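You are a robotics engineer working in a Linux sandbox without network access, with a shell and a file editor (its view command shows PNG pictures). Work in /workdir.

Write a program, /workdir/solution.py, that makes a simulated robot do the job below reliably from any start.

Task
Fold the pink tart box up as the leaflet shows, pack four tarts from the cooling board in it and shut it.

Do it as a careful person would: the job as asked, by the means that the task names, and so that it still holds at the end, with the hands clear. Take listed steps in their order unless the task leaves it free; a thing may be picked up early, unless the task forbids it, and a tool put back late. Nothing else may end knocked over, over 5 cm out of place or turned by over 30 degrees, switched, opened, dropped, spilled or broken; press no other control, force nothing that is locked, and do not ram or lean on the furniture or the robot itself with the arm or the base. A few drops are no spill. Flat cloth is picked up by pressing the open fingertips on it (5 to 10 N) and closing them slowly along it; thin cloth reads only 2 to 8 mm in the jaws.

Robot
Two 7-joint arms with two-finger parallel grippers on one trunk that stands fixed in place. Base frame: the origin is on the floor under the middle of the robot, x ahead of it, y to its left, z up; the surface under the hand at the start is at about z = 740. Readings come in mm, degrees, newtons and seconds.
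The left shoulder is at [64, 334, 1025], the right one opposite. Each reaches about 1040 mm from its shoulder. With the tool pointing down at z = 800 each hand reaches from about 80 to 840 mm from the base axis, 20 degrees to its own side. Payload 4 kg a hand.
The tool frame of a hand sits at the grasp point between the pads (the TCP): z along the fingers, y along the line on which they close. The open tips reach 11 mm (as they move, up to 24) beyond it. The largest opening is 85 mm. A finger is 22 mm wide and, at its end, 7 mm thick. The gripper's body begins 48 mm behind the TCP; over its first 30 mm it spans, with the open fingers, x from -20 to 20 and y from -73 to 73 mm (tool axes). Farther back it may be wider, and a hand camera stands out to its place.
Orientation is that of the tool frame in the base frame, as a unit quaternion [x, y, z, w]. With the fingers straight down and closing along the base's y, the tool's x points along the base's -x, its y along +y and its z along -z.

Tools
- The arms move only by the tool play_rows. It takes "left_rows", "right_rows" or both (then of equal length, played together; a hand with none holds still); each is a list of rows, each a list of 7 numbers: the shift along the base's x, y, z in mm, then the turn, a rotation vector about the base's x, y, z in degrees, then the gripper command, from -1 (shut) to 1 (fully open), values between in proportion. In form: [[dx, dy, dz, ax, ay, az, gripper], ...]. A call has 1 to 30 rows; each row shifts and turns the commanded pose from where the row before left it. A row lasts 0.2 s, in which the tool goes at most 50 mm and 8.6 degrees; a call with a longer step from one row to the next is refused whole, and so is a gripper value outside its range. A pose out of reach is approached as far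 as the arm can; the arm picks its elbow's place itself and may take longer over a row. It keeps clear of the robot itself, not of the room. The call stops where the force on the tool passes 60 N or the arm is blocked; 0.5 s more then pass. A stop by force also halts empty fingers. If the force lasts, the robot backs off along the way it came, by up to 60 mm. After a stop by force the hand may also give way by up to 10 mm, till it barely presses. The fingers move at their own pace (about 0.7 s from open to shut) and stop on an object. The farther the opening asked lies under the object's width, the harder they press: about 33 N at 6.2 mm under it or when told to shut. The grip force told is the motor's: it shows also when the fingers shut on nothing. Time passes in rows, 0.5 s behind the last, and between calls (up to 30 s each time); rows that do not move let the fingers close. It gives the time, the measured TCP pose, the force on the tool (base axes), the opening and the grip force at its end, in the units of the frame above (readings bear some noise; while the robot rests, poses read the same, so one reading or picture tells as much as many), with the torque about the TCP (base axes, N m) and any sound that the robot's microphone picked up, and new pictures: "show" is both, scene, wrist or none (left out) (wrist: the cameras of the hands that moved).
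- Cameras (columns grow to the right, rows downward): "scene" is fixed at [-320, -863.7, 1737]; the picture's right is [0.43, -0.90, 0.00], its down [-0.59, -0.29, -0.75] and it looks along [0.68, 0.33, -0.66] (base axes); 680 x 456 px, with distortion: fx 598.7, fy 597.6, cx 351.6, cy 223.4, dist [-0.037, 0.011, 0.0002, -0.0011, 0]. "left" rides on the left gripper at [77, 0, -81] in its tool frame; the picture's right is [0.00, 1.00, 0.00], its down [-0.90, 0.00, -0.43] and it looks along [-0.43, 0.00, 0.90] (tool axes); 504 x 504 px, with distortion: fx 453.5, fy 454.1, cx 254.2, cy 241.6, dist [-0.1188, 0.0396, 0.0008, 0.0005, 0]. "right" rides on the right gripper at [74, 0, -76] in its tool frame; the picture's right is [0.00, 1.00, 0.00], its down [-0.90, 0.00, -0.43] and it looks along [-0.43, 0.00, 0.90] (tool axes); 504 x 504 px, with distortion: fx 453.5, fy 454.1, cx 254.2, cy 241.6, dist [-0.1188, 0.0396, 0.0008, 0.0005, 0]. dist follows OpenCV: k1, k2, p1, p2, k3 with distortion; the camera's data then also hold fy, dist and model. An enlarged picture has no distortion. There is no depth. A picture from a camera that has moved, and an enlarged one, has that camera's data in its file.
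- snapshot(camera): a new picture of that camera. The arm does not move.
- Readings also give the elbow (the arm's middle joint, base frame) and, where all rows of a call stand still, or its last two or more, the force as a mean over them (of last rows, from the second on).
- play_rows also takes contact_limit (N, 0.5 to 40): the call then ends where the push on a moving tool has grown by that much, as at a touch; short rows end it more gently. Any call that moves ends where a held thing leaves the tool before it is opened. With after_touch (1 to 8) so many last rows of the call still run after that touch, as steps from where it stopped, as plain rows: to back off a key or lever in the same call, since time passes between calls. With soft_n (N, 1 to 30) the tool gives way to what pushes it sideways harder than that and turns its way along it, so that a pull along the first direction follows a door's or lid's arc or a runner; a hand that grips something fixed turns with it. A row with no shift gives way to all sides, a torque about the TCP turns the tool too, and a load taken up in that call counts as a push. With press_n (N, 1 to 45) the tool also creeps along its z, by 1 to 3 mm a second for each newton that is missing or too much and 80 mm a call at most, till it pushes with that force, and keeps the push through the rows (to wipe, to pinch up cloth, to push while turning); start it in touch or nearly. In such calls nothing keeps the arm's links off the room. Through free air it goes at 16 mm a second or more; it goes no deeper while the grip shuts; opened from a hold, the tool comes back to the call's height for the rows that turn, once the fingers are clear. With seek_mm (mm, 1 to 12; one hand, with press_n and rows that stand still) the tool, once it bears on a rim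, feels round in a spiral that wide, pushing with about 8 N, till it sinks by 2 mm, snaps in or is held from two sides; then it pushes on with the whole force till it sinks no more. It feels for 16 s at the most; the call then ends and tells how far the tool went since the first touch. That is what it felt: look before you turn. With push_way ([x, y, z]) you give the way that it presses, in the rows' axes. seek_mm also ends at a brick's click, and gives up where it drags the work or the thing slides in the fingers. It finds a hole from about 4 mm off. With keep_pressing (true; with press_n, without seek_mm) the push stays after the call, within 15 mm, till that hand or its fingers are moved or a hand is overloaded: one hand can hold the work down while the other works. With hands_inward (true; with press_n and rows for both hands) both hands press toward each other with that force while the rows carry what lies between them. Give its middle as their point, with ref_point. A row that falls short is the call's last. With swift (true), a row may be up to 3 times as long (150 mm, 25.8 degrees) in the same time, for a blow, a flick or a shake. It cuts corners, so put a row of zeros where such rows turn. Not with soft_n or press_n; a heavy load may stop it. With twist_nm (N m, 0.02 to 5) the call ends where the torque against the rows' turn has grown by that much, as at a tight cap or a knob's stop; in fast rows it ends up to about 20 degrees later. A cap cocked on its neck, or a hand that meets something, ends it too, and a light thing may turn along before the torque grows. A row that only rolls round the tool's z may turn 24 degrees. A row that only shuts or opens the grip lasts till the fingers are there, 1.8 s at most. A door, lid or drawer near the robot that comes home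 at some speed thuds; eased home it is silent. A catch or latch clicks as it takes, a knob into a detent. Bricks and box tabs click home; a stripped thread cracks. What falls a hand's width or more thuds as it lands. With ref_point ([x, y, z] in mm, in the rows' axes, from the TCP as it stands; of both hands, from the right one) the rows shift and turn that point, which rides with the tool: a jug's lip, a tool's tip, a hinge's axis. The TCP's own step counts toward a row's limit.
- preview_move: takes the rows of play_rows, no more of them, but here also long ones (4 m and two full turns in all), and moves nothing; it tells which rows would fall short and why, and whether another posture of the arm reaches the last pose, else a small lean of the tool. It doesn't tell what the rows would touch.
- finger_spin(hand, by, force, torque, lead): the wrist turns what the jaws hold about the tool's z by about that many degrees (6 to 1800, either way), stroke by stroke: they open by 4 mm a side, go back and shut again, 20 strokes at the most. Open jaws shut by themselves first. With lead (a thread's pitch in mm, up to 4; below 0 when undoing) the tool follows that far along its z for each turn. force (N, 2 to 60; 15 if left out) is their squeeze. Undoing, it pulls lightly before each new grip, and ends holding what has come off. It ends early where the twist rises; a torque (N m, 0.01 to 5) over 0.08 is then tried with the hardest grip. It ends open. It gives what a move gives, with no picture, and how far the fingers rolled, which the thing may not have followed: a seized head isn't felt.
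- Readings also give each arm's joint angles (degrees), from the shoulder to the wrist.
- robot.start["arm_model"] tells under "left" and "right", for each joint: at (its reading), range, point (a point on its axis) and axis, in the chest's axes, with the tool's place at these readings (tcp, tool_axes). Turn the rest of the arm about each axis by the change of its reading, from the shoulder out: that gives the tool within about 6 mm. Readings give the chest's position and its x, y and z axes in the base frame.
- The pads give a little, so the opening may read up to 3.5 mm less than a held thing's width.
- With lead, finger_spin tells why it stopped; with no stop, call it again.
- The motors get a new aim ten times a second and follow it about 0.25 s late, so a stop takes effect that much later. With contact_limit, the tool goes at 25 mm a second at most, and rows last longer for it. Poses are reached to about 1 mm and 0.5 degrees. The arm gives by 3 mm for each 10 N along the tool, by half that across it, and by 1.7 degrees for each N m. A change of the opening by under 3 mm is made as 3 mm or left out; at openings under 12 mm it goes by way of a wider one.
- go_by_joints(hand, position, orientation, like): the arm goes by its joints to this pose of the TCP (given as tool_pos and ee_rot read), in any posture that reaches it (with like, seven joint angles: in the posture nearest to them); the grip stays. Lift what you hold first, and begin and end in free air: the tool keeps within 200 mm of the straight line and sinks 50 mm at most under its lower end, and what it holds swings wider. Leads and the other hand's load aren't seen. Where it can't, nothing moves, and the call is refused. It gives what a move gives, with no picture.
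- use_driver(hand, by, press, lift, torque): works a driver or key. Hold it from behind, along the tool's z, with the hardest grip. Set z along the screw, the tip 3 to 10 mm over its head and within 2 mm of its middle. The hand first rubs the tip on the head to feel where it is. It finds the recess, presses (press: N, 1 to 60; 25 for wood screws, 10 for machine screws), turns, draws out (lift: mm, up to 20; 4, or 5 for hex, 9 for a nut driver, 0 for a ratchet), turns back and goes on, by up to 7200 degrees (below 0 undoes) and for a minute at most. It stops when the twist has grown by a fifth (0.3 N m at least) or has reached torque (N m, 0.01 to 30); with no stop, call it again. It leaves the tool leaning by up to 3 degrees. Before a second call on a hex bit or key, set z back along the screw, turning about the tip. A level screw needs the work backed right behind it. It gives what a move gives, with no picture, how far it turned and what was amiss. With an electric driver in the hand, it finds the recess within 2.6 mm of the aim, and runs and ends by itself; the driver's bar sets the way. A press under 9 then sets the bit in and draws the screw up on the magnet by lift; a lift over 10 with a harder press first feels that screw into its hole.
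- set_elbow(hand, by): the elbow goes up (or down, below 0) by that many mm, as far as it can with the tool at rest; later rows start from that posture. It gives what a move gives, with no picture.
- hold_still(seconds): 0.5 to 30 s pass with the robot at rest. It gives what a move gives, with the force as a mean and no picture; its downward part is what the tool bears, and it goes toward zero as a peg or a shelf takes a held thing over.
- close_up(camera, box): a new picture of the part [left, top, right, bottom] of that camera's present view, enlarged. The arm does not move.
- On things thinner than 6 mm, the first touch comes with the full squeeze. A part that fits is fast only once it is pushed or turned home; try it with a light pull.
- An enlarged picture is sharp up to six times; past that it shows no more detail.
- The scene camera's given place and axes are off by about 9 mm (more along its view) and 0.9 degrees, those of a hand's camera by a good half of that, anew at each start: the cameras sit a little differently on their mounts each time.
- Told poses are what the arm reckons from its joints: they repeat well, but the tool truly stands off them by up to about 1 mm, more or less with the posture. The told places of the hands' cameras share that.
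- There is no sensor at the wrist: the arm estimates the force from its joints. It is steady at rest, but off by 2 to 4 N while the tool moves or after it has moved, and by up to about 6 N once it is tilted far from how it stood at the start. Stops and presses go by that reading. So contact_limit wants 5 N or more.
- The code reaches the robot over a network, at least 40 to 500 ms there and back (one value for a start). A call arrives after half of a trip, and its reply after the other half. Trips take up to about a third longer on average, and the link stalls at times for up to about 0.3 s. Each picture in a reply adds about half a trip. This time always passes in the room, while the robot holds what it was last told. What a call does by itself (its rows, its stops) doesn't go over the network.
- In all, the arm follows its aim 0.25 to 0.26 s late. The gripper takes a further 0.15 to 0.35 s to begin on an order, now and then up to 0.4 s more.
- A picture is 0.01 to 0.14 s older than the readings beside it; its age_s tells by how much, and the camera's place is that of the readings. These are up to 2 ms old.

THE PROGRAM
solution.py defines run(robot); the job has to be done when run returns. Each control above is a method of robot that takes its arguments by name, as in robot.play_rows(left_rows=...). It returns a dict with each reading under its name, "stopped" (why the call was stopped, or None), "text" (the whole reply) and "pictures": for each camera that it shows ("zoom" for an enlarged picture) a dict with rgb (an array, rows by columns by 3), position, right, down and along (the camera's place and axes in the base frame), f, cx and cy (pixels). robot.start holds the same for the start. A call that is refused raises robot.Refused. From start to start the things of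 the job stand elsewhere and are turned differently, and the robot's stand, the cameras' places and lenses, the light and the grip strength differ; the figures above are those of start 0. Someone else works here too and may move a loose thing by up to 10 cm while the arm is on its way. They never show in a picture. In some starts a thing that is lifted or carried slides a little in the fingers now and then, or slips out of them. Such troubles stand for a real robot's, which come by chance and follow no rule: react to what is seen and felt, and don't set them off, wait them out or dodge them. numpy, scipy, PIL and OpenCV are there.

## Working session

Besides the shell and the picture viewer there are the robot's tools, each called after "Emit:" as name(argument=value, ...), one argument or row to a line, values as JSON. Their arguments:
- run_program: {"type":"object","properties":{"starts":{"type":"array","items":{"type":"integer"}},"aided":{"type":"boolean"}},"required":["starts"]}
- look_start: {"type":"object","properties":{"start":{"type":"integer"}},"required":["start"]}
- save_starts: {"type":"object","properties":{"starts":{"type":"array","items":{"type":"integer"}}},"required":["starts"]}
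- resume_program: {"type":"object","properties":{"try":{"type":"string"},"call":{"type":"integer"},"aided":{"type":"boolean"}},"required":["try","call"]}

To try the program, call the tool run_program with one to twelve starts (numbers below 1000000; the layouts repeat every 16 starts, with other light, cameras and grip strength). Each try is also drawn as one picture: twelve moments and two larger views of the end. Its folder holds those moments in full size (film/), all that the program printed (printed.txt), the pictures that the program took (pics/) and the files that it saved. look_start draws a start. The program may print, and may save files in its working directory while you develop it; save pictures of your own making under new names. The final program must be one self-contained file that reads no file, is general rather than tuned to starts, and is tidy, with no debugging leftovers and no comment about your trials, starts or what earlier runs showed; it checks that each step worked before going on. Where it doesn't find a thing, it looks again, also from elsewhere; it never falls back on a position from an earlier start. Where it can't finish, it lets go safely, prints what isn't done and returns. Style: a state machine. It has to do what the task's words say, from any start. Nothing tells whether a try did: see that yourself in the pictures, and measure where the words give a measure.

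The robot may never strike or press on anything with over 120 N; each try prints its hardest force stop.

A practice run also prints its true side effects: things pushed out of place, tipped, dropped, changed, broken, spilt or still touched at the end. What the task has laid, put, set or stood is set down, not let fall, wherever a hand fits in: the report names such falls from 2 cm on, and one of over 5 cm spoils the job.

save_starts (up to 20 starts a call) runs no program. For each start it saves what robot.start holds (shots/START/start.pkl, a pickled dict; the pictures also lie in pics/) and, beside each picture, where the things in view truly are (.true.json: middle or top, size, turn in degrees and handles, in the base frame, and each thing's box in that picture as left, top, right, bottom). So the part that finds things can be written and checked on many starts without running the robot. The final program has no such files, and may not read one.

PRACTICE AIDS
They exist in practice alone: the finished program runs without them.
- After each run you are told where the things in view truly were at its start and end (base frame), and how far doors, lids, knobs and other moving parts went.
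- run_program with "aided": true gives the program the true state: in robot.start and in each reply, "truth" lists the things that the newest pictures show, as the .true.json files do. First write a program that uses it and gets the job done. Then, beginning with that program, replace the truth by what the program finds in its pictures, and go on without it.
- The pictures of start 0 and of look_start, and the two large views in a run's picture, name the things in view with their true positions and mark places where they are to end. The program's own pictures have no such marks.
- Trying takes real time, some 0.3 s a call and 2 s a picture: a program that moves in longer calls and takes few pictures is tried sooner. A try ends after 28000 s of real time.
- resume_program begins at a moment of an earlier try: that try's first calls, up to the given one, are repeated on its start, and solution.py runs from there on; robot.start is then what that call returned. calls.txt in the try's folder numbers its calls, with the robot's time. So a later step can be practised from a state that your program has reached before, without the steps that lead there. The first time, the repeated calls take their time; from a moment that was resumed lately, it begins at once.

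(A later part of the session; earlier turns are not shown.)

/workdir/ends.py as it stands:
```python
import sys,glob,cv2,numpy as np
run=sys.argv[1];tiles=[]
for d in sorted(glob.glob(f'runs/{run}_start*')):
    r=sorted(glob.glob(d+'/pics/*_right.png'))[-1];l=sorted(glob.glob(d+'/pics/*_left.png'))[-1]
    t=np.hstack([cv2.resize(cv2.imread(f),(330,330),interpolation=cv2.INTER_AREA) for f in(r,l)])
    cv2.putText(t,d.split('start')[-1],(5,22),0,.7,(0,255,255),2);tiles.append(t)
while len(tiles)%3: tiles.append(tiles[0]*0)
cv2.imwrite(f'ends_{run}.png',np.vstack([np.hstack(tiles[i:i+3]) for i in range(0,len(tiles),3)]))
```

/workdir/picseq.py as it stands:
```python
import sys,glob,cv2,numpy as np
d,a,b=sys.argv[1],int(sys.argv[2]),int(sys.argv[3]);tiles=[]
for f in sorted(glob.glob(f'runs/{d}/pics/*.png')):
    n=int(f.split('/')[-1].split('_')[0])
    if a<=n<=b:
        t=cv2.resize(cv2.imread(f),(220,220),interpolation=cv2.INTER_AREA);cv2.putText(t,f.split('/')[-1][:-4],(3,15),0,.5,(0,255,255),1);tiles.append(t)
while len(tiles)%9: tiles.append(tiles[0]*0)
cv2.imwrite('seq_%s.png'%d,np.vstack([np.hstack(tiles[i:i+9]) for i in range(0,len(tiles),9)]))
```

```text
truly, parts that move: pink tart box back wall turns from 90 (shut) to 0 (open) degrees: -0 at the start, -0 to 90.6 on the way, 87 at the end; pink tart box lid turns from 90 (shut) to 0 (open) degrees: 0 at the start, -2.4 to 92.7 on the way, 92.7 at the end; pink tart box right back ear turns from 90 (shut) to 0 (open) degrees: 0 at the start, -55 to 153.5 on the way, 89.3 at the end; pink tart box right lid wing turns from 90 (shut) to 0 (open) degrees: 0 at the start, 0 to 158.1 on the way, 93.5 at the end; pink tart box left back ear turns from 90 (shut) to 0 (open) degrees: 0 at the start, -68.1 to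 157.7 on the way, 89.3 at the end; pink tart box left lid wing turns from 90 (shut) to 0 (open) degrees: 0 at the start, 0 to 162.5 on the way, 95.6 at the end; pink tart box right side turns from 90 (shut) to 0 (open) degrees: 0 at the start, 0 to 153.4 on the way, 90.2 at the end; pink tart box lid flap turns from 90 (shut) to 0 (open) degrees: 0 at the start, 0 to 107 on the way, 86.7 at the end
place_tart: the tart is not in the fingers

start 223: the program ran to its end; ended at 1011 s after 533 calls; force stops 0; side effects: none; picture: runs/088_start223/film.png
truly, at the start (base frame, mm): pink tart box middle [663.0, 34.0, 741.0], turned -178.0 degrees; tart middle [734.0, 330.0, 759.0], turned 117.0 degrees; pink tart box inside top [663.0, 32.0, 743.0], turned -178.0 degrees; tart middle [570.0, 358.0, 759.0], turned -169.0 degrees; tart middle [816.0, 316.0, 759.0], turned 80.0 degrees; tart middle [652.0, 344.0, 759.0], turned 154.0 degrees; pink tart box right back ear middle [569.0, -73.0, 741.0], turned to 0.0 degrees (shut 90.0, open 0.0); spindle cap middle [450.0, 590.0, 748.0], turned 0.0 degrees; pink tart box right side middle [565.0, 29.0, 741.0], turned to 0.0 degrees (shut 90.0, open 0.0); juice strainer middle [370.0, 585.0, 753.0], turned 0.0 degrees; pink tart box right lid wing middle [583.0, -174.0, 741.0], turned to 0.0 degrees (shut 90.0, open 0.0); cooling board middle [692.0, 337.0, 745.0], turned 80.0 degrees; pink tart box back wall middle [667.0, -70.0, 741.0], turned to -0.0 degrees (shut 90.0, open 0.0); press spindle middle [370.0, 700.0, 782.0], turned 0.0 degrees; pink tart box lid middle [671.0, -168.0, 741.0], turned to 0.0 degrees (shut 90.0, open 0.0); pink tart box right front ear middle [560.0, 135.0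, 741.0], turned to -0.0 degrees (shut 90.0, open 0.0)
truly, at the end (base frame, mm): pink tart box middle [591.0, 36.0, 741.0], turned -179.0 degrees; pink tart box inside top [591.0, 34.0, 743.0], turned -179.0 degrees; pink tart box right side middle [514.0, 35.0, 763.0], turned to 90.1 degrees (shut 90.0, open 0.0); pink tart box right lid wing middle [520.0, 30.0, 768.0], turned to 94.2 degrees (shut 90.0, open 0.0); pink tart box wall top middle [590.0, 114.0, 785.0], turned to 81.0 degrees (shut 90.0, open 0.0); pink tart box lid flap middle [590.0, 106.0, 767.0], turned to 86.3 degrees (shut 90.0, open 0.0); pink tart box inner wall middle [590.0, 111.0, 764.0], turned to 98.0 degrees (shut 90.0, open 0.0); pink tart box right back ear middle [540.0, -43.0, 763.0], turned to 89.3 degrees (shut 90.0, open 0.0); pink tart box front wall middle [590.0, 118.0, 763.0], turned to 89.4 degrees (shut 90.0, open 0.0); pink tart box lid middle [591.0, 29.0, 784.0], turned to 93.2 degrees (shut 90.0, open 0.0); crate end middle [720.0, -314.0, 810.0], turned -90.0 degrees; pink tart box back wall middle [592.0, -47.0, 763.0], turned to 87.1 degrees (shut 90.0, open 0.0); pink tart box left back ear middle [644.0, -42.0, 763.0], turned to 89.4 degrees (shut 90.0, open 0.0); crate end middle [720.0, -352.0, 810.0], turned -90.0 degrees; cross divider middle [720.0, -390.0, 781.0], turned -90.0 degrees; pink tart box left lid wing middle [661.0, 33.0, 768.0], turned to 95.4 degrees (shut 90.0, open 0.0)
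truly, parts that move: pink tart box right back ear turns from 90 (shut) to 0 (open) degrees: 0 at the start, -64.3 to 153.2 on the way, 89.3 at the end; pink tart box right side turns from 90 (shut) to 0 (open) degrees: 0 at the start, 0 to 156.1 on the way, 90.1 at the end; pink tart box right lid wing turns from 90 (shut) to 0 (open) degrees: 0 at the start, 0 to 159.4 on the way, 94.2 at the end; pink tart box back wall turns from 90 (shut) to 0 (open) degrees: -0 at the start, -0.1 to 90.6 on the way, 87.1 at the end; pink tart box lid turns from 90 (shut) to 0 (open) degrees: 0 at the start, -2.4 to 93.2 on the way, 93.2 at the end; pink tart box right front ear turns from 90 (shut) to 0 (open) degrees: -0 at the start, -64.4 to 145.3 on the way, 89.6 at the end; pink tart box lid flap turns from 90 (shut) to 0 (open) degrees: 0 at the start, 0 to 113.5 on the way, 86.3 at the end; pink tart box front wall turns from 90 (shut) to 0 (open) degrees: -0 at the start, -0 to 90.7 on the way, 89.4 at the end

start 224: the program ran to its end; ended at 981 s after 547 calls; force stops 0; side effects: none; picture: runs/088_start224/film.png
truly, at the start (base frame, mm): pink tart box middle [563.0, -427.0, 741.0], turned 131.0 degrees; tart middle [901.0, -257.0, 759.0], turned 77.0 degrees; pink tart box inside top [562.0, -428.0, 743.0], turned 131.0 degrees; tart middle [795.0, -129.0, 759.0], turned 151.0 degrees; tart middle [848.0, -193.0, 759.0], turned 114.0 degrees; tart middle [955.0, -320.0, 759.0], turned 40.0 degrees; pink tart box right side middle [499.0, -353.0, 741.0], turned to 0.0 degrees (shut 90.0, open 0.0); pink tart box right back ear middle [421.0, -420.0, 741.0], turned to 0.0 degrees (shut 90.0, open 0.0); pink tart box back wall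 middle [485.0, -494.0, 741.0], turned to -0.0 degrees (shut 90.0, open 0.0); pink tart box right front ear middle [578.0, -284.0, 741.0], turned to -0.0 degrees (shut 90.0, open 0.0); pink tart box right lid wing middle [351.0, -494.0, 741.0], turned to 0.0 degrees (shut 90.0, open 0.0); pink tart box lid middle [411.0, -559.0, 741.0], turned to 0.0 degrees (shut 90.0, open 0.0); pink tart box front wall middle [641.0, -359.0, 741.0], turned to -0.0 degrees (shut 90.0, open 0.0); pink tart box wall top middle [660.0, -343.0, 741.0], turned to 0.0 degrees (shut 90.0, open 0.0); juice cup middle [647.0, 180.0, 758.0], turned -45.0 degrees; pink tart box inner wall middle [678.0, -327.0, 741.0], turned to 0.0 degrees (shut 90.0, open 0.0)
truly, at the end (base frame, mm): pink tart box middle [519.0, -388.0, 741.0], turned 135.0 degrees; pink tart box inside top [517.0, -389.0, 743.0], turned 135.0 degrees; pink tart box right side middle [465.0, -334.0, 763.0], turned to 90.2 degrees (shut 90.0, open 0.0); pink tart box right lid wing middle [466.0, -341.0, 767.0], turned to 94.0 degrees (shut 90.0, open 0.0); pink tart box wall top middle [575.0, -333.0, 785.0], turned to 83.7 degrees (shut 90.0, open 0.0); pink tart box right back ear middle [426.0, -406.0, 763.0], turned to 89.4 degrees (shut 90.0, open 0.0); pink tart box lid flap middle [569.0, -339.0, 766.0], turned to 86.1 degrees (shut 90.0, open 0.0); pink tart box inner wall middle [572.0, -336.0, 764.0], turned to 95.3 degrees (shut 90.0, open 0.0); pink tart box front wall middle [577.0, -331.0, 763.0], turned to 89.3 degrees (shut 90.0, open 0.0); pink tart box lid middle [514.0, -393.0, 784.0], turned to 93.3 degrees (shut 90.0, open 0.0); pink tart box back wall middle [460.0, -446.0, 763.0], turned to 87.1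 degrees (shut 90.0, open 0.0); pink tart box left back ear middle [499.0, -480.0, 763.0], turned to 89.3 degrees (shut 90.0, open 0.0); crate end middle [322.0, -767.0, 810.0], turned -135.0 degrees; crate end middle [296.0, -793.0, 810.0], turned -135.0 degrees; pink tart box left lid wing middle [565.0, -441.0, 768.0], turned to 95.7 degrees (shut 90.0, open 0.0); pink tart box left side middle [572.0, -443.0, 763.0], turned to 89.9 degrees (shut 90.0, open 0.0)
truly, parts that move: pink tart box right side turns from 90 (shut) to 0 (open) degrees: 0 at the start, 0 to 155.5 on the way, 90.2 at the end; pink tart box right back ear turns from 90 (shut) to 0 (open) degrees: 0 at the start, -62.1 to 156.1 on the way, 89.4 at the end; pink tart box back wall turns from 90 (shut) to 0 (open) degrees: -0 at the start, -0.1 to 90.6 on the way, 87.1 at the end; pink tart box right front ear turns from 90 (shut) to 0 (open) degrees: -0 at the start, -62.2 to 142.1 on the way, 89.5 at the end; pink tart box right lid wing turns from 90 (shut) to 0 (open) degrees: 0 at the start, 0 to 159.7 on the way, 94 at the end; pink tart box lid turns from 90 (shut) to 0 (open) degrees: 0 at the start, -2.4 to 93.3 on the way, 93.3 at the end; pink tart box front wall turns from 90 (shut) to 0 (open) degrees: -0 at the start, -0 to 90.7 on the way, 89.3 at the end; pink tart box wall top turns from 90 (shut) to 0 (open) degrees: 0 at the start, 0 to 98.3 on the way, 83.7 at the end

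start 225: the program ran to its end; ended at 862 s after 523 calls; force stops 0; side effects: tart broken; picture: runs/088_start225/film.png
truly, at the start (base frame, mm): pink tart box middle [614.0, -383.0, 741.0], turned 117.0 degrees; tart middle [832.0, -213.0, 759.0], turned 148.0 degrees; pink tart box inside top [612.0, -384.0, 743.0], turned 117.0 degrees; tart middle [912.0, -236.0, 759.0], turned 111.0 degrees; tart middle [752.0, -190.0, 759.0], turned -175.0 degrees; tart middle [992.0, -259.0, 759.0], turned 74.0 degrees; pink tart box back wall middle [522.0, -430.0, 741.0], turned to -0.0 degrees (shut 90.0, open 0.0); pink tart box right back ear middle [478.0, -343.0, 741.0], turned to 0.0 degrees (shut 90.0, open 0.0); pink tart box lid middle [435.0, -476.0, 741.0], turned to 0.0 degrees (shut 90.0, open 0.0); pink tart box right lid wing middle [392.0, -398.0, 741.0], turned to 0.0 degrees (shut 90.0, open 0.0); pink tart box right side middle [569.0, -296.0, 741.0], turned to 0.0 degrees (shut 90.0, open 0.0); pink tart box left back ear middle [568.0, -517.0, 741.0], turned to 0.0 degrees (shut 90.0, open 0.0); pink tart box left lid wing middle [474.0, -555.0, 741.0], turned to 0.0 degrees (shut 90.0, open 0.0); pink tart box lid flap middle [352.0, -519.0, 741.0], turned to 0.0 degrees (shut 90.0, open 0.0); juice cup middle [647.0, 180.0, 758.0], turned -45.0 degrees; pink tart box left side middle [659.0, -470.0, 741.0], turned to 0.0 degrees (shut 90.0, open 0.0)
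truly, at the end (base frame, mm): pink tart box middle [575.0, -336.0, 741.0], turned 135.0 degrees; pink tart box inside top [573.0, -337.0, 743.0], turned 135.0 degrees; pink tart box right side middle [521.0, -282.0, 763.0], turned to 90.0 degrees (shut 90.0, open 0.0); pink tart box right lid wing middle [521.0, -289.0, 767.0], turned to 93.9 degrees (shut 90.0, open 0.0); pink tart box wall top middle [630.0, -280.0, 785.0], turned to 82.9 degrees (shut 90.0, open 0.0); pink tart box right back ear middle [482.0, -355.0, 763.0], turned to 89.3 degrees (shut 90.0, open 0.0); pink tart box lid flap middle [624.0, -286.0, 765.0], turned to 85.7 degrees (shut 90.0, open 0.0); pink tart box inner wall middle [627.0, -283.0, 764.0], turned to 96.1 degrees (shut 90.0, open 0.0); pink tart box front wall middle [632.0, -278.0, 763.0], turned to 89.4 degrees (shut 90.0, open 0.0); pink tart box lid middle [570.0, -341.0, 783.0], turned to 93.8 degrees (shut 90.0, open 0.0); pink tart box back wall middle [516.0, -394.0, 763.0], turned to 87.1 degrees (shut 90.0, open 0.0); pink tart box left back ear middle [556.0, -428.0, 763.0], turned to 89.3 degrees (shut 90.0, open 0.0); pink tart box left lid wing middle [621.0, -389.0, 767.0], turned to 95.8 degrees (shut 90.0, open 0.0); pink tart box left side middle [629.0, -390.0, 763.0], turned to 89.8 degrees (shut 90.0, open 0.0); crate end middle [322.0, -767.0, 810.0], turned -135.0 degrees; juice strainer middle [711.0, 117.0, 753.0], turned -45.0 degrees
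truly, parts that move: pink tart box back wall turns from 90 (shut) to 0 (open) degrees: -0 at the start, -0 to 90.6 on the way, 87.1 at the end; pink tart box right back ear turns from 90 (shut) to 0 (open) degrees: 0 at the start, -60.9 to 158 on the way, 89.3 at the end; pink tart box lid turns from 90 (shut) to 0 (open) degrees: 0 at the start, -2.4 to 93.8 on the way, 93.8 at the end; pink tart box right lid wing turns from 90 (shut) to 0 (open) degrees: 0 at the start, 0 to 159.4 on the way, 93.9 at the end; pink tart box right side turns from 90 (shut) to 0 (open) degrees: 0 at the start, 0 to 155.2 on the way, 90 at the end; pink tart box left back ear turns from 90 (shut) to 0 (open) degrees: 0 at the start, -66.7 to 157.6 on the way, 89.3 at the end; pink tart box left lid wing turns from 90 (shut) to 0 (open) degrees: 0 at the start, 0 to 164.4 on the way, 95.8 at the end; pink tart box lid flap turns from 90 (shut) to 0 (open) degrees: 0 at the start, 0 to 109 on the way, 85.7 at the end

start 226: the program ran to its end; ended at 1160 s after 600 calls; force stops 0; side effects: none; picture: runs/088_start226/film.png
truly, at the start (base frame, mm): pink tart box middle [645.0, 78.0, 741.0], turned -175.0 degrees; tart middle [762.0, 302.0, 759.0], turned 126.0 degrees; pink tart box inside top [646.0, 76.0, 743.0], turned -175.0 degrees; tart middle [679.0, 304.0, 759.0], turned 163.0 degrees; tart middle [596.0, 305.0, 759.0], turned -160.0 degrees; tart middle [845.0, 301.0, 759.0], turned 89.0 degrees; pink tart box right back ear middle [557.0, -33.0, 741.0], turned to 0.0 degrees (shut 90.0, open 0.0); pink tart box right lid wing middle [576.0, -134.0, 741.0], turned to 0.0 degrees (shut 90.0, open 0.0); pink tart box right front ear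 middle [539.0, 174.0, 741.0], turned to -0.0 degrees (shut 90.0, open 0.0); pink tart box right side middle [548.0, 69.0, 741.0], turned to 0.0 degrees (shut 90.0, open 0.0); pink tart box inner wall middle [632.0, 230.0, 741.0], turned to 0.0 degrees (shut 90.0, open 0.0); pink tart box back wall middle [655.0, -25.0, 741.0], turned to -0.0 degrees (shut 90.0, open 0.0); pink tart box lid middle [663.0, -123.0, 741.0], turned to 0.0 degrees (shut 90.0, open 0.0); pink tart box wall top middle [634.0, 205.0, 741.0], turned to 0.0 degrees (shut 90.0, open 0.0); pink tart box front wall middle [636.0, 180.0, 741.0], turned to -0.0 degrees (shut 90.0, open 0.0); pink tart box lid flap middle [672.0, -216.0, 741.0], turned to 0.0 degrees (shut 90.0, open 0.0)
truly, at the end (base frame, mm): pink tart box middle [594.0, 39.0, 741.0], turned 178.0 degrees; pink tart box inside top [594.0, 37.0, 743.0], turned 178.0 degrees; pink tart box right side middle [517.0, 41.0, 763.0], turned to 89.7 degrees (shut 90.0, open 0.0); pink tart box right lid wing middle [523.0, 36.0, 768.0], turned to 93.6 degrees (shut 90.0, open 0.0); pink tart box wall top middle [596.0, 117.0, 785.0], turned to 82.4 degrees (shut 90.0, open 0.0); pink tart box right back ear middle [539.0, -38.0, 763.0], turned to 89.3 degrees (shut 90.0, open 0.0); pink tart box lid flap middle [596.0, 109.0, 768.0], turned to 86.6 degrees (shut 90.0, open 0.0); pink tart box lid middle [594.0, 31.0, 785.0], turned to 92.8 degrees (shut 90.0, open 0.0); pink tart box inner wall middle [596.0, 113.0, 764.0], turned to 96.5 degrees (shut 90.0, open 0.0); pink tart box front wall middle [596.0, 120.0, 763.0], turned to 89.4 degrees (shut 90.0, open 0.0); crate end middle [720.0, -314.0, 810.0], turned -90.0 degrees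; pink tart box back wall middle [591.0, -44.0, 763.0], turned to 87.0 degrees (shut 90.0, open 0.0); pink tart box left back ear middle [644.0, -41.0, 763.0], turned to 89.3 degrees (shut 90.0, open 0.0); crate end middle [720.0, -352.0, 810.0], turned -90.0 degrees; cross divider middle [720.0, -390.0, 781.0], turned -90.0 degrees; pink tart box left lid wing middle [664.0, 32.0, 768.0], turned to 95.5 degrees (shut 90.0, open 0.0)
truly, parts that move: pink tart box right back ear turns from 90 (shut) to 0 (open) degrees: 0 at the start, -62.4 to 153.3 on the way, 89.3 at the end; pink tart box right lid wing turns from 90 (shut) to 0 (open) degrees: 0 at the start, 0 to 158.3 on the way, 93.6 at the end; pink tart box right front ear turns from 90 (shut) to 0 (open) degrees: -0 at the start, -62.4 to 142.8 on the way, 89.5 at the end; pink tart box right side turns from 90 (shut) to 0 (open) degrees: 0 at the start, 0 to 155.4 on the way, 89.7 at the end; pink tart box inner wall turns from 90 (shut) to 0 (open) degrees: 0 at the start, 0 to 115 on the way, 96.5 at the end; pink tart box back wall turns from 90 (shut) to 0 (open) degrees: -0 at the start, -0.1 to 90.6 on the way, 87 at the end; pink tart box lid turns from 90 (shut) to 0 (open) degrees: 0 at the start, -2.4 to 92.8 on the way, 92.8 at the end; pink tart box wall top turns from 90 (shut) to 0 (open) degrees: 0 at the start, 0 to 97.7 on the way, 82.4 at the end
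place_tart: the tart is not in the fingers

start 227: the program ran to its end; ended at 925 s after 548 calls; force stops 0; side effects: none; picture: runs/088_start227/film.png
truly, at the start (base frame, mm): pink tart box middle [595.0, -510.0, 741.0], turned 122.0 degrees; tart middle [779.0, -236.0, 759.0], turned -121.0 degrees; pink tart box inside top [594.0, -511.0, 743.0], turned 122.0 degrees; tart middle [748.0, -159.0, 759.0], turned -158.0 degrees; tart middle [843.0, -389.0, 759.0], turned -47.0 degrees; tart middle [811.0, -312.0, 759.0], turned -84.0 degrees; pink tart box back wall middle [507.0, -565.0, 741.0], turned to -0.0 degrees (shut 90.0, open 0.0); pink tart box lid middle [424.0, -617.0, 741.0], turned to 0.0 degrees (shut 90.0, open 0.0); pink tart box right back ear middle [456.0, -481.0, 741.0], turned to 0.0 degrees (shut 90.0, open 0.0); pink tart box left back ear middle [560.0, -648.0, 741.0], turned to 0.0 degrees (shut 90.0, open 0.0); pink tart box right lid wing middle [375.0, -543.0, 741.0], turned to 0.0 degrees (shut 90.0, open 0.0); pink tart box left lid wing middle [468.0, -693.0, 741.0], turned to 0.0 degrees (shut 90.0, open 0.0); pink tart box right side middle [543.0, -427.0, 741.0], turned to 0.0 degrees (shut 90.0, open 0.0); pink tart box left side middle [647.0, -594.0, 741.0], turned to 0.0 degrees (shut 90.0, open 0.0); pink tart box lid flap middle [345.0, -666.0, 741.0], turned to 0.0 degrees (shut 90.0, open 0.0); crate end middle [287.0, -731.0, 810.0], turned -135.0 degrees
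truly, at the end (base frame, mm): pink tart box inside top [526.0, -311.0, 743.0], turned 135.0 degrees; pink tart box right side middle [473.0, -256.0, 763.0], turned to 90.3 degrees (shut 90.0, open 0.0); pink tart box right lid wing middle [474.0, -263.0, 767.0], turned to 94.5 degrees (shut 90.0, open 0.0); pink tart box wall top middle [583.0, -254.0, 785.0], turned to 83.7 degrees (shut 90.0, open 0.0); pink tart box lid flap middle [577.0, -260.0, 765.0], turned to 85.9 degrees (shut 90.0, open 0.0); pink tart box inner wall middle [580.0, -257.0, 764.0], turned to 95.3 degrees (shut 90.0, open 0.0); pink tart box front wall middle [585.0, -252.0, 763.0], turned to 89.3 degrees (shut 90.0, open 0.0); pink tart box lid middle [522.0, -315.0, 783.0], turned to 93.6 degrees (shut 90.0, open 0.0); pink tart box back wall middle [469.0, -368.0, 763.0], turned to 87.1 degrees (shut 90.0, open 0.0); pink tart box left back ear middle [509.0, -402.0, 763.0], turned to 89.3 degrees (shut 90.0, open 0.0); pink tart box left lid wing middle [574.0, -363.0, 767.0], turned to 94.8 degrees (shut 90.0, open 0.0); pink tart box left side middle [582.0, -364.0, 763.0], turned to 89.8 degrees (shut 90.0, open 0.0); crate end middle [287.0, -731.0, 810.0], turned -135.0 degrees; crate end middle [260.0, -758.0, 810.0], turned -135.0 degrees; cross divider middle [233.0, -785.0, 781.0], turned -135.0 degrees; short board stand middle [233.0, -785.0, 752.0], turned -135.0 degrees
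truly, parts that move: pink tart box back wall turns from 90 (shut) to 0 (open) degrees: -0 at the start, -0 to 90.6 on the way, 87.1 at the end; pink tart box lid turns from 90 (shut) to 0 (open) degrees: 0 at the start, -2.4 to 93.6 on the way, 93.6 at the end; pink tart box right back ear turns from 90 (shut) to 0 (open) degrees: 0 at the start, -62.5 to 157.2 on the way, 89.4 at the end; pink tart box left back ear turns from 90 (shut) to 0 (open) degrees: 0 at the start, -66.4 to 158 on the way, 89.3 at the end; pink tart box right lid wing turns from 90 (shut) to 0 (open) degrees: 0 at the start, 0 to 161 on the way, 94.5 at the end; pink tart box left lid wing turns from 90 (shut) to 0 (open) degrees: 0 at the start, 0 to 161.9 on the way, 94.8 at the end; pink tart box right side turns from 90 (shut) to 0 (open) degrees: 0 at the start, 0 to 155.6 on the way, 90.3 at the end; pink tart box left side turns from 90 (shut) to 0 (open) degrees: 0 at the start, -0.1 to 156.9 on the way, 89.8 at the end

start 228: the program ran to its end; ended at 1221 s after 567 calls; force stops 0; side effects: none; picture: runs/088_start228/film.png
truly, at the start (base frame, mm): pink tart box middle [597.0, -400.0, 741.0], turned 146.0 degrees; tart middle [779.0, -252.0, 759.0], turned -81.0 degrees; pink tart box inside top [596.0, -401.0, 743.0], turned 146.0 degrees; tart middle [815.0, -327.0, 759.0], turned -44.0 degrees; tart middle [743.0, -177.0, 759.0], turned -118.0 degrees; tart middle [707.0, -102.0, 759.0], turned -155.0 degrees; pink tart box right back ear middle [459.0, -430.0, 741.0], turned to 0.0 degrees (shut 90.0, open 0.0); pink tart box right side middle [516.0, -345.0, 741.0], turned to 0.0 degrees (shut 90.0, open 0.0); pink tart box back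 wall middle [539.0, -485.0, 741.0], turned to -0.0 degrees (shut 90.0, open 0.0); pink tart box right lid wing middle [409.0, -519.0, 741.0], turned to 0.0 degrees (shut 90.0, open 0.0); pink tart box lid middle [484.0, -566.0, 741.0], turned to 0.0 degrees (shut 90.0, open 0.0); pink tart box right front ear middle [576.0, -258.0, 741.0], turned to -0.0 degrees (shut 90.0, open 0.0); pink tart box left back ear middle [621.0, -540.0, 741.0], turned to 0.0 degrees (shut 90.0, open 0.0); pink tart box front wall middle [656.0, -314.0, 741.0], turned to -0.0 degrees (shut 90.0, open 0.0); pink tart box left side middle [679.0, -455.0, 741.0], turned to 0.0 degrees (shut 90.0, open 0.0); pink tart box left lid wing middle [556.0, -618.0, 741.0], turned to 0.0 degrees (shut 90.0, open 0.0)
truly, at the end (base frame, mm): pink tart box middle [532.0, -308.0, 741.0], turned 135.0 degrees; pink tart box inside top [531.0, -309.0, 743.0], turned 135.0 degrees; pink tart box right side middle [478.0, -253.0, 763.0], turned to 89.6 degrees (shut 90.0, open 0.0); pink tart box right lid wing middle [479.0, -260.0, 768.0], turned to 93.7 degrees (shut 90.0, open 0.0); pink tart box wall top middle [588.0, -252.0, 785.0], turned to 82.6 degrees (shut 90.0, open 0.0); pink tart box right back ear middle [440.0, -326.0, 763.0], turned to 89.3 degrees (shut 90.0, open 0.0); pink tart box lid flap middle [582.0, -258.0, 768.0], turned to 86.7 degrees (shut 90.0, open 0.0); pink tart box inner wall middle [585.0, -255.0, 764.0], turned to 96.4 degrees (shut 90.0, open 0.0); pink tart box front wall middle [590.0, -250.0, 763.0], turned to 89.4 degrees (shut 90.0, open 0.0); pink tart box lid middle [527.0, -313.0, 785.0], turned to 92.7 degrees (shut 90.0, open 0.0); pink tart box back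 wall middle [474.0, -366.0, 763.0], turned to 87.0 degrees (shut 90.0, open 0.0); pink tart box left back ear middle [514.0, -400.0, 763.0], turned to 89.3 degrees (shut 90.0, open 0.0); pink tart box left lid wing middle [579.0, -360.0, 769.0], turned to 96.2 degrees (shut 90.0, open 0.0); pink tart box left side middle [586.0, -362.0, 763.0], turned to 89.8 degrees (shut 90.0, open 0.0); crate end middle [287.0, -731.0, 810.0], turned -135.0 degrees; juice strainer middle [675.0, 152.0, 753.0], turned -45.0 degrees
truly, parts that move: pink tart box right back ear turns from 90 (shut) to 0 (open) degrees: 0 at the start, -63.8 to 156.7 on the way, 89.3 at the end; pink tart box right side turns from 90 (shut) to 0 (open) degrees: 0 at the start, 0 to 155.8 on the way, 89.6 at the end; pink tart box back wall turns from 90 (shut) to 0 (open) degrees: -0 at the start, -0.1 to 90.6 on the way, 87 at the end; pink tart box right lid wing turns from 90 (shut) to 0 (open) degrees: 0 at the start, 0 to 158.1 on the way, 93.7 at the end; pink tart box lid turns from 90 (shut) to 0 (open) degrees: 0 at the start, -2.5 to 92.7 on the way, 92.7 at the end; pink tart box right front ear turns from 90 (shut) to 0 (open) degrees: -0 at the start, -63.8 to 142.7 on the way, 89.5 at the end; pink tart box left back ear turns from 90 (shut) to 0 (open) degrees: 0 at the start, -67.1 to 158.5 on the way, 89.3 at the end; pink tart box front wall turns from 90 (shut) to 0 (open) degrees: -0 at the start, -0 to 90.6 on the way, 89.4 at the end

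start 229: the program ran to its end; ended at 966 s after 553 calls; force stops 0; side effects: none; picture: runs/088_start229/film.png
truly, at the start (base frame, mm): pink tart box middle [600.0, -334.0, 741.0], turned 124.0 degrees; tart middle [875.0, -315.0, 759.0], turned 29.0 degrees; pink tart box inside top [599.0, -335.0, 743.0], turned 124.0 degrees; tart middle [834.0, -242.0, 759.0], turned 66.0 degrees; tart middle [794.0, -170.0, 759.0], turned 103.0 degrees; tart middle [753.0, -98.0, 759.0], turned 140.0 degrees; pink tart box left lid wing middle [480.0, -522.0, 741.0], turned to 0.0 degrees (shut 90.0, open 0.0); pink tart box left back ear middle [570.0, -473.0, 741.0], turned to 0.0 degrees (shut 90.0, open 0.0); tart box leaflet middle [741.0, -587.0, 873.0], turned -142.0 degrees; pink tart box lid middle [433.0, -447.0, 741.0], turned to 0.0 degrees (shut 90.0, open 0.0); pink tart box back wall middle [514.0, -392.0, 741.0], turned to -0.0 degrees (shut 90.0, open 0.0); pink tart box left side middle [655.0, -416.0, 741.0], turned to 0.0 degrees (shut 90.0, open 0.0); pink tart box lid flap middle [356.0, -499.0, 741.0], turned to 0.0 degrees (shut 90.0, open 0.0); pink tart box right lid wing middle [381.0, -375.0, 741.0], turned to 0.0 degrees (shut 90.0, open 0.0); crate end middle [322.0, -696.0, 810.0], turned -135.0 degrees; pink tart box right back ear middle [460.0, -311.0, 741.0], turned to 0.0 degrees (shut 90.0, open 0.0)
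truly, at the end (base frame, mm): pink tart box middle [565.0, -274.0, 741.0], turned 135.0 degrees; pink tart box inside top [564.0, -275.0, 743.0], turned 135.0 degrees; pink tart box right side middle [510.0, -220.0, 763.0], turned to 89.7 degrees (shut 90.0, open 0.0); pink tart box right lid wing middle [512.0, -227.0, 768.0], turned to 94.1 degrees (shut 90.0, open 0.0); pink tart box wall top middle [620.0, -218.0, 785.0], turned to 82.0 degrees (shut 90.0, open 0.0); pink tart box lid flap middle [614.0, -224.0, 767.0], turned to 86.5 degrees (shut 90.0, open 0.0); pink tart box right back ear middle [473.0, -293.0, 763.0], turned to 89.3 degrees (shut 90.0, open 0.0); pink tart box inner wall middle [618.0, -221.0, 764.0], turned to 96.9 degrees (shut 90.0, open 0.0); pink tart box front wall middle [623.0, -216.0, 763.0], turned to 89.4 degrees (shut 90.0, open 0.0); pink tart box lid middle [560.0, -279.0, 784.0], turned to 92.9 degrees (shut 90.0, open 0.0); pink tart box back wall middle [507.0, -333.0, 763.0], turned to 87.1 degrees (shut 90.0, open 0.0); pink tart box left back ear middle [547.0, -367.0, 763.0], turned to 89.3 degrees (shut 90.0, open 0.0); pink tart box left lid wing middle [612.0, -327.0, 768.0], turned to 94.9 degrees (shut 90.0, open 0.0); pink tart box left side middle [619.0, -328.0, 763.0], turned to 89.8 degrees (shut 90.0, open 0.0); crate end middle [322.0, -696.0, 810.0], turned -135.0 degrees; crate end middle [296.0, -723.0, 810.0], turned -135.0 degrees
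truly, parts that move: pink tart box left lid wing turns from 90 (shut) to 0 (open) degrees: 0 at the start, 0 to 163.8 on the way, 94.9 at the end; pink tart box left back ear turns from 90 (shut) to 0 (open) degrees: 0 at the start, -66.9 to 157.4 on the way, 89.3 at the end; pink tart box lid turns from 90 (shut) to 0 (open) degrees: 0 at the start, -2.4 to 92.9 on the way, 92.9 at the end; pink tart box back wall turns from 90 (shut) to 0 (open) degrees: -0 at the start, -0 to 90.6 on the way, 87.1 at the end; pink tart box left side turns from 90 (shut) to 0 (open) degrees: 0 at the start, -0.1 to 157.1 on the way, 89.8 at the end; pink tart box lid flap turns from 90 (shut) to 0 (open) degrees: 0 at the start, 0 to 108.3 on the way, 86.5 at the end; pink tart box right lid wing turns from 90 (shut) to 0 (open) degrees: 0 at the start, -0.3 to 159.8 on the way, 94.1 at the end; pink tart box right back ear turns from 90 (shut) to 0 (open) degrees: 0 at the start, -56.8 to 154 on the way, 89.3 at the end

start 230: the program ran to its end; ended at 974 s after 522 calls; force stops 0; side effects: none; picture: runs/088_start230/film.png
truly, at the start (base frame, mm): pink tart box middle [612.0, -343.0, 741.0], turned 134.0 degrees; tart middle [917.0, -282.0, 759.0], turned -81.0 degrees; pink tart box inside top [610.0, -344.0, 743.0], turned 134.0 degrees; tart middle [882.0, -207.0, 759.0], turned -118.0 degrees; tart middle [953.0, -357.0, 759.0], turned -44.0 degrees; tart middle [846.0, -132.0, 759.0], turned -155.0 degrees; pink tart box back wall middle [537.0, -414.0, 741.0], turned to -0.0 degrees (shut 90.0, open 0.0); pink tart box right back ear middle [470.0, -344.0, 741.0], turned to 0.0 degrees (shut 90.0, open 0.0); pink tart box right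 lid wing middle [403.0, -421.0, 741.0], turned to 0.0 degrees (shut 90.0, open 0.0); pink tart box lid middle [467.0, -483.0, 741.0], turned to 0.0 degrees (shut 90.0, open 0.0); pink tart box left lid wing middle [526.0, -548.0, 741.0], turned to 0.0 degrees (shut 90.0, open 0.0); pink tart box left back ear middle [606.0, -484.0, 741.0], turned to 0.0 degrees (shut 90.0, open 0.0); pink tart box right side middle [543.0, -272.0, 741.0], turned to 0.0 degrees (shut 90.0, open 0.0); pink tart box lid flap middle [399.0, -547.0, 741.0], turned to 0.0 degrees (shut 90.0, open 0.0); pink tart box left side middle [680.0, -413.0, 741.0], turned to 0.0 degrees (shut 90.0, open 0.0); crate end middle [393.0, -696.0, 810.0], turned -135.0 degrees
truly, at the end (base frame, mm): pink tart box middle [598.0, -314.0, 741.0], turned 136.0 degrees; pink tart box inside top [597.0, -315.0, 743.0], turned 136.0 degrees; pink tart box right side middle [543.0, -261.0, 763.0], turned to 89.7 degrees (shut 90.0, open 0.0); pink tart box right lid wing middle [544.0, -268.0, 767.0], turned to 94.1 degrees (shut 90.0, open 0.0); pink tart box wall top middle [652.0, -258.0, 785.0], turned to 83.5 degrees (shut 90.0, open 0.0); pink tart box lid flap middle [647.0, -264.0, 766.0], turned to 86.1 degrees (shut 90.0, open 0.0); pink tart box inner wall middle [650.0, -260.0, 764.0], turned to 95.5 degrees (shut 90.0, open 0.0); pink tart box front wall middle [655.0, -255.0, 763.0], turned to 89.3 degrees (shut 90.0, open 0.0); pink tart box right back ear middle [506.0, -334.0, 763.0], turned to 89.3 degrees (shut 90.0, open 0.0); pink tart box lid middle [593.0, -319.0, 784.0], turned to 93.4 degrees (shut 90.0, open 0.0); pink tart box back wall middle [541.0, -374.0, 763.0], turned to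 87.1 degrees (shut 90.0, open 0.0); crate end middle [393.0, -696.0, 810.0], turned -135.0 degrees; crate end middle [366.0, -723.0, 810.0], turned -135.0 degrees; pink tart box left lid wing middle [645.0, -366.0, 767.0], turned to 96.5 degrees (shut 90.0, open 0.0); pink tart box left side middle [653.0, -367.0, 763.0], turned to 89.8 degrees (shut 90.0, open 0.0); cross divider middle [339.0, -750.0, 781.0], turned -135.0 degrees
truly, parts that move: pink tart box back wall turns from 90 (shut) to 0 (open) degrees: -0 at the start, -0 to 90.6 on the way, 87.1 at the end; pink tart box right back ear turns from 90 (shut) to 0 (open) degrees: 0 at the start, -61.1 to 156.8 on the way, 89.3 at the end; pink tart box right lid wing turns from 90 (shut) to 0 (open) degrees: 0 at the start, 0 to 159.5 on the way, 94.1 at the end; pink tart box lid turns from 90 (shut) to 0 (open) degrees: 0 at the start, -2.4 to 93.4 on the way, 93.4 at the end; pink tart box left lid wing turns from 90 (shut) to 0 (open) degrees: 0 at the start, 0 to 163.6 on the way, 96.5 at the end; pink tart box left back ear turns from 90 (shut) to 0 (open) degrees: 0 at the start, -61.3 to 157.7 on the way, 89.3 at the end; pink tart box right side turns from 90 (shut) to 0 (open) degrees: 0 at the start, 0 to 155.2 on the way, 89.7 at the end; pink tart box lid flap turns from 90 (shut) to 0 (open) degrees: 0 at the start, 0 to 107 on the way, 86.1 at the end

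start 231: the program ran to its end; ended at 925 s after 543 calls; force stops 0; side effects: none; picture: runs/088_start231/film.png
truly, at the start (base frame, mm): pink tart box middle [636.0, -464.0, 741.0], turned 134.0 degrees; tart middle [897.0, -195.0, 759.0], turned 99.0 degrees; pink tart box inside top [635.0, -465.0, 743.0], turned 134.0 degrees; tart middle [733.0, -220.0, 759.0], turned 173.0 degrees; tart middle [815.0, -207.0, 759.0], turned 136.0 degrees; tart middle [651.0, -232.0, 759.0], turned -150.0 degrees; pink tart box lid middle [491.0, -604.0, 741.0], turned to 0.0 degrees (shut 90.0, open 0.0); pink tart box back wall middle [561.0, -536.0, 741.0], turned to -0.0 degrees (shut 90.0, open 0.0); pink tart box left lid wing middle [550.0, -669.0, 741.0], turned to 0.0 degrees (shut 90.0, open 0.0); pink tart box right lid wing middle [427.0, -542.0, 741.0], turned to 0.0 degrees (shut 90.0, open 0.0); pink tart box left back ear middle [630.0, -606.0, 741.0], turned to 0.0 degrees (shut 90.0, open 0.0); pink tart box right back ear middle [494.0, -465.0, 741.0], turned to 0.0 degrees (shut 90.0, open 0.0); pink tart box lid flap middle [423.0, -668.0, 741.0], turned to 0.0 degrees (shut 90.0, open 0.0); tart box leaflet middle [762.0, -710.0, 873.0], turned -142.0 degrees; pink tart box left side middle [704.0, -535.0, 741.0], turned to 0.0 degrees (shut 90.0, open 0.0); pink tart box right side middle [568.0, -393.0, 741.0], turned to 0.0 degrees (shut 90.0, open 0.0)
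truly, at the end (base frame, mm): pink tart box middle [488.0, -424.0, 741.0], turned 134.0 degrees; pink tart box inside top [487.0, -425.0, 743.0], turned 134.0 degrees; pink tart box right side middle [434.0, -369.0, 763.0], turned to 90.3 degrees (shut 90.0, open 0.0); pink tart box right lid wing middle [435.0, -376.0, 768.0], turned to 93.2 degrees (shut 90.0, open 0.0); pink tart box wall top middle [544.0, -369.0, 785.0], turned to 81.8 degrees (shut 90.0, open 0.0); pink tart box lid flap middle [538.0, -374.0, 768.0], turned to 86.5 degrees (shut 90.0, open 0.0); pink tart box inner wall middle [541.0, -371.0, 764.0], turned to 97.2 degrees (shut 90.0, open 0.0); pink tart box lid middle [483.0, -429.0, 785.0], turned to 92.9 degrees (shut 90.0, open 0.0); pink tart box front wall middle [546.0, -366.0, 763.0], turned to 89.4 degrees (shut 90.0, open 0.0); pink tart box back wall middle [429.0, -482.0, 763.0], turned to 87.0 degrees (shut 90.0, open 0.0); crate end middle [322.0, -767.0, 810.0], turned -135.0 degrees; pink tart box left back ear middle [468.0, -516.0, 763.0], turned to 89.4 degrees (shut 90.0, open 0.0); crate end middle [296.0, -793.0, 810.0], turned -135.0 degrees; cross divider middle [269.0, -820.0, 781.0], turned -135.0 degrees; pink tart box left lid wing middle [534.0, -477.0, 768.0], turned to 95.2 degrees (shut 90.0, open 0.0); pink tart box left side middle [541.0, -478.0, 763.0], turned to 90.3 degrees (shut 90.0, open 0.0)
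truly, parts that move: pink tart box lid turns from 90 (shut) to 0 (open) degrees: 0 at the start, -2.5 to 92.9 on the way, 92.9 at the end; pink tart box back wall turns from 90 (shut) to 0 (open) degrees: -0 at the start, -0.1 to 90.6 on the way, 87 at the end; pink tart box left lid wing turns from 90 (shut) to 0 (open) degrees: 0 at the start, 0 to 162.5 on the way, 95.2 at the end; pink tart box right lid wing turns from 90 (shut) to 0 (open) degrees: 0 at the start, 0 to 158.6 on the way, 93.2 at the end; pink tart box left back ear turns from 90 (shut) to 0 (open) degrees: 0 at the start, -67.6 to 156.2 on the way, 89.4 at the end; pink tart box right back ear turns from 90 (shut) to 0 (open) degrees: 0 at the start, -60.5 to 156.4 on the way, 89.4 at the end; pink tart box lid flap turns from 90 (shut) to 0 (open) degrees: 0 at the start, 0 to 106.4 on the way, 86.5 at the end; pink tart box left side turns from 90 (shut) to 0 (open) degrees: 0 at the start, -0.1 to 157.3 on the way, 90.3 at the end
```

```bash
cd /workdir; python ends.py 088; python picseq.py 088_start225 415 580; python picseq.py 088_start222 415 600;python picseq.py 088_start226 450 650
```

```text
(no output)
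```

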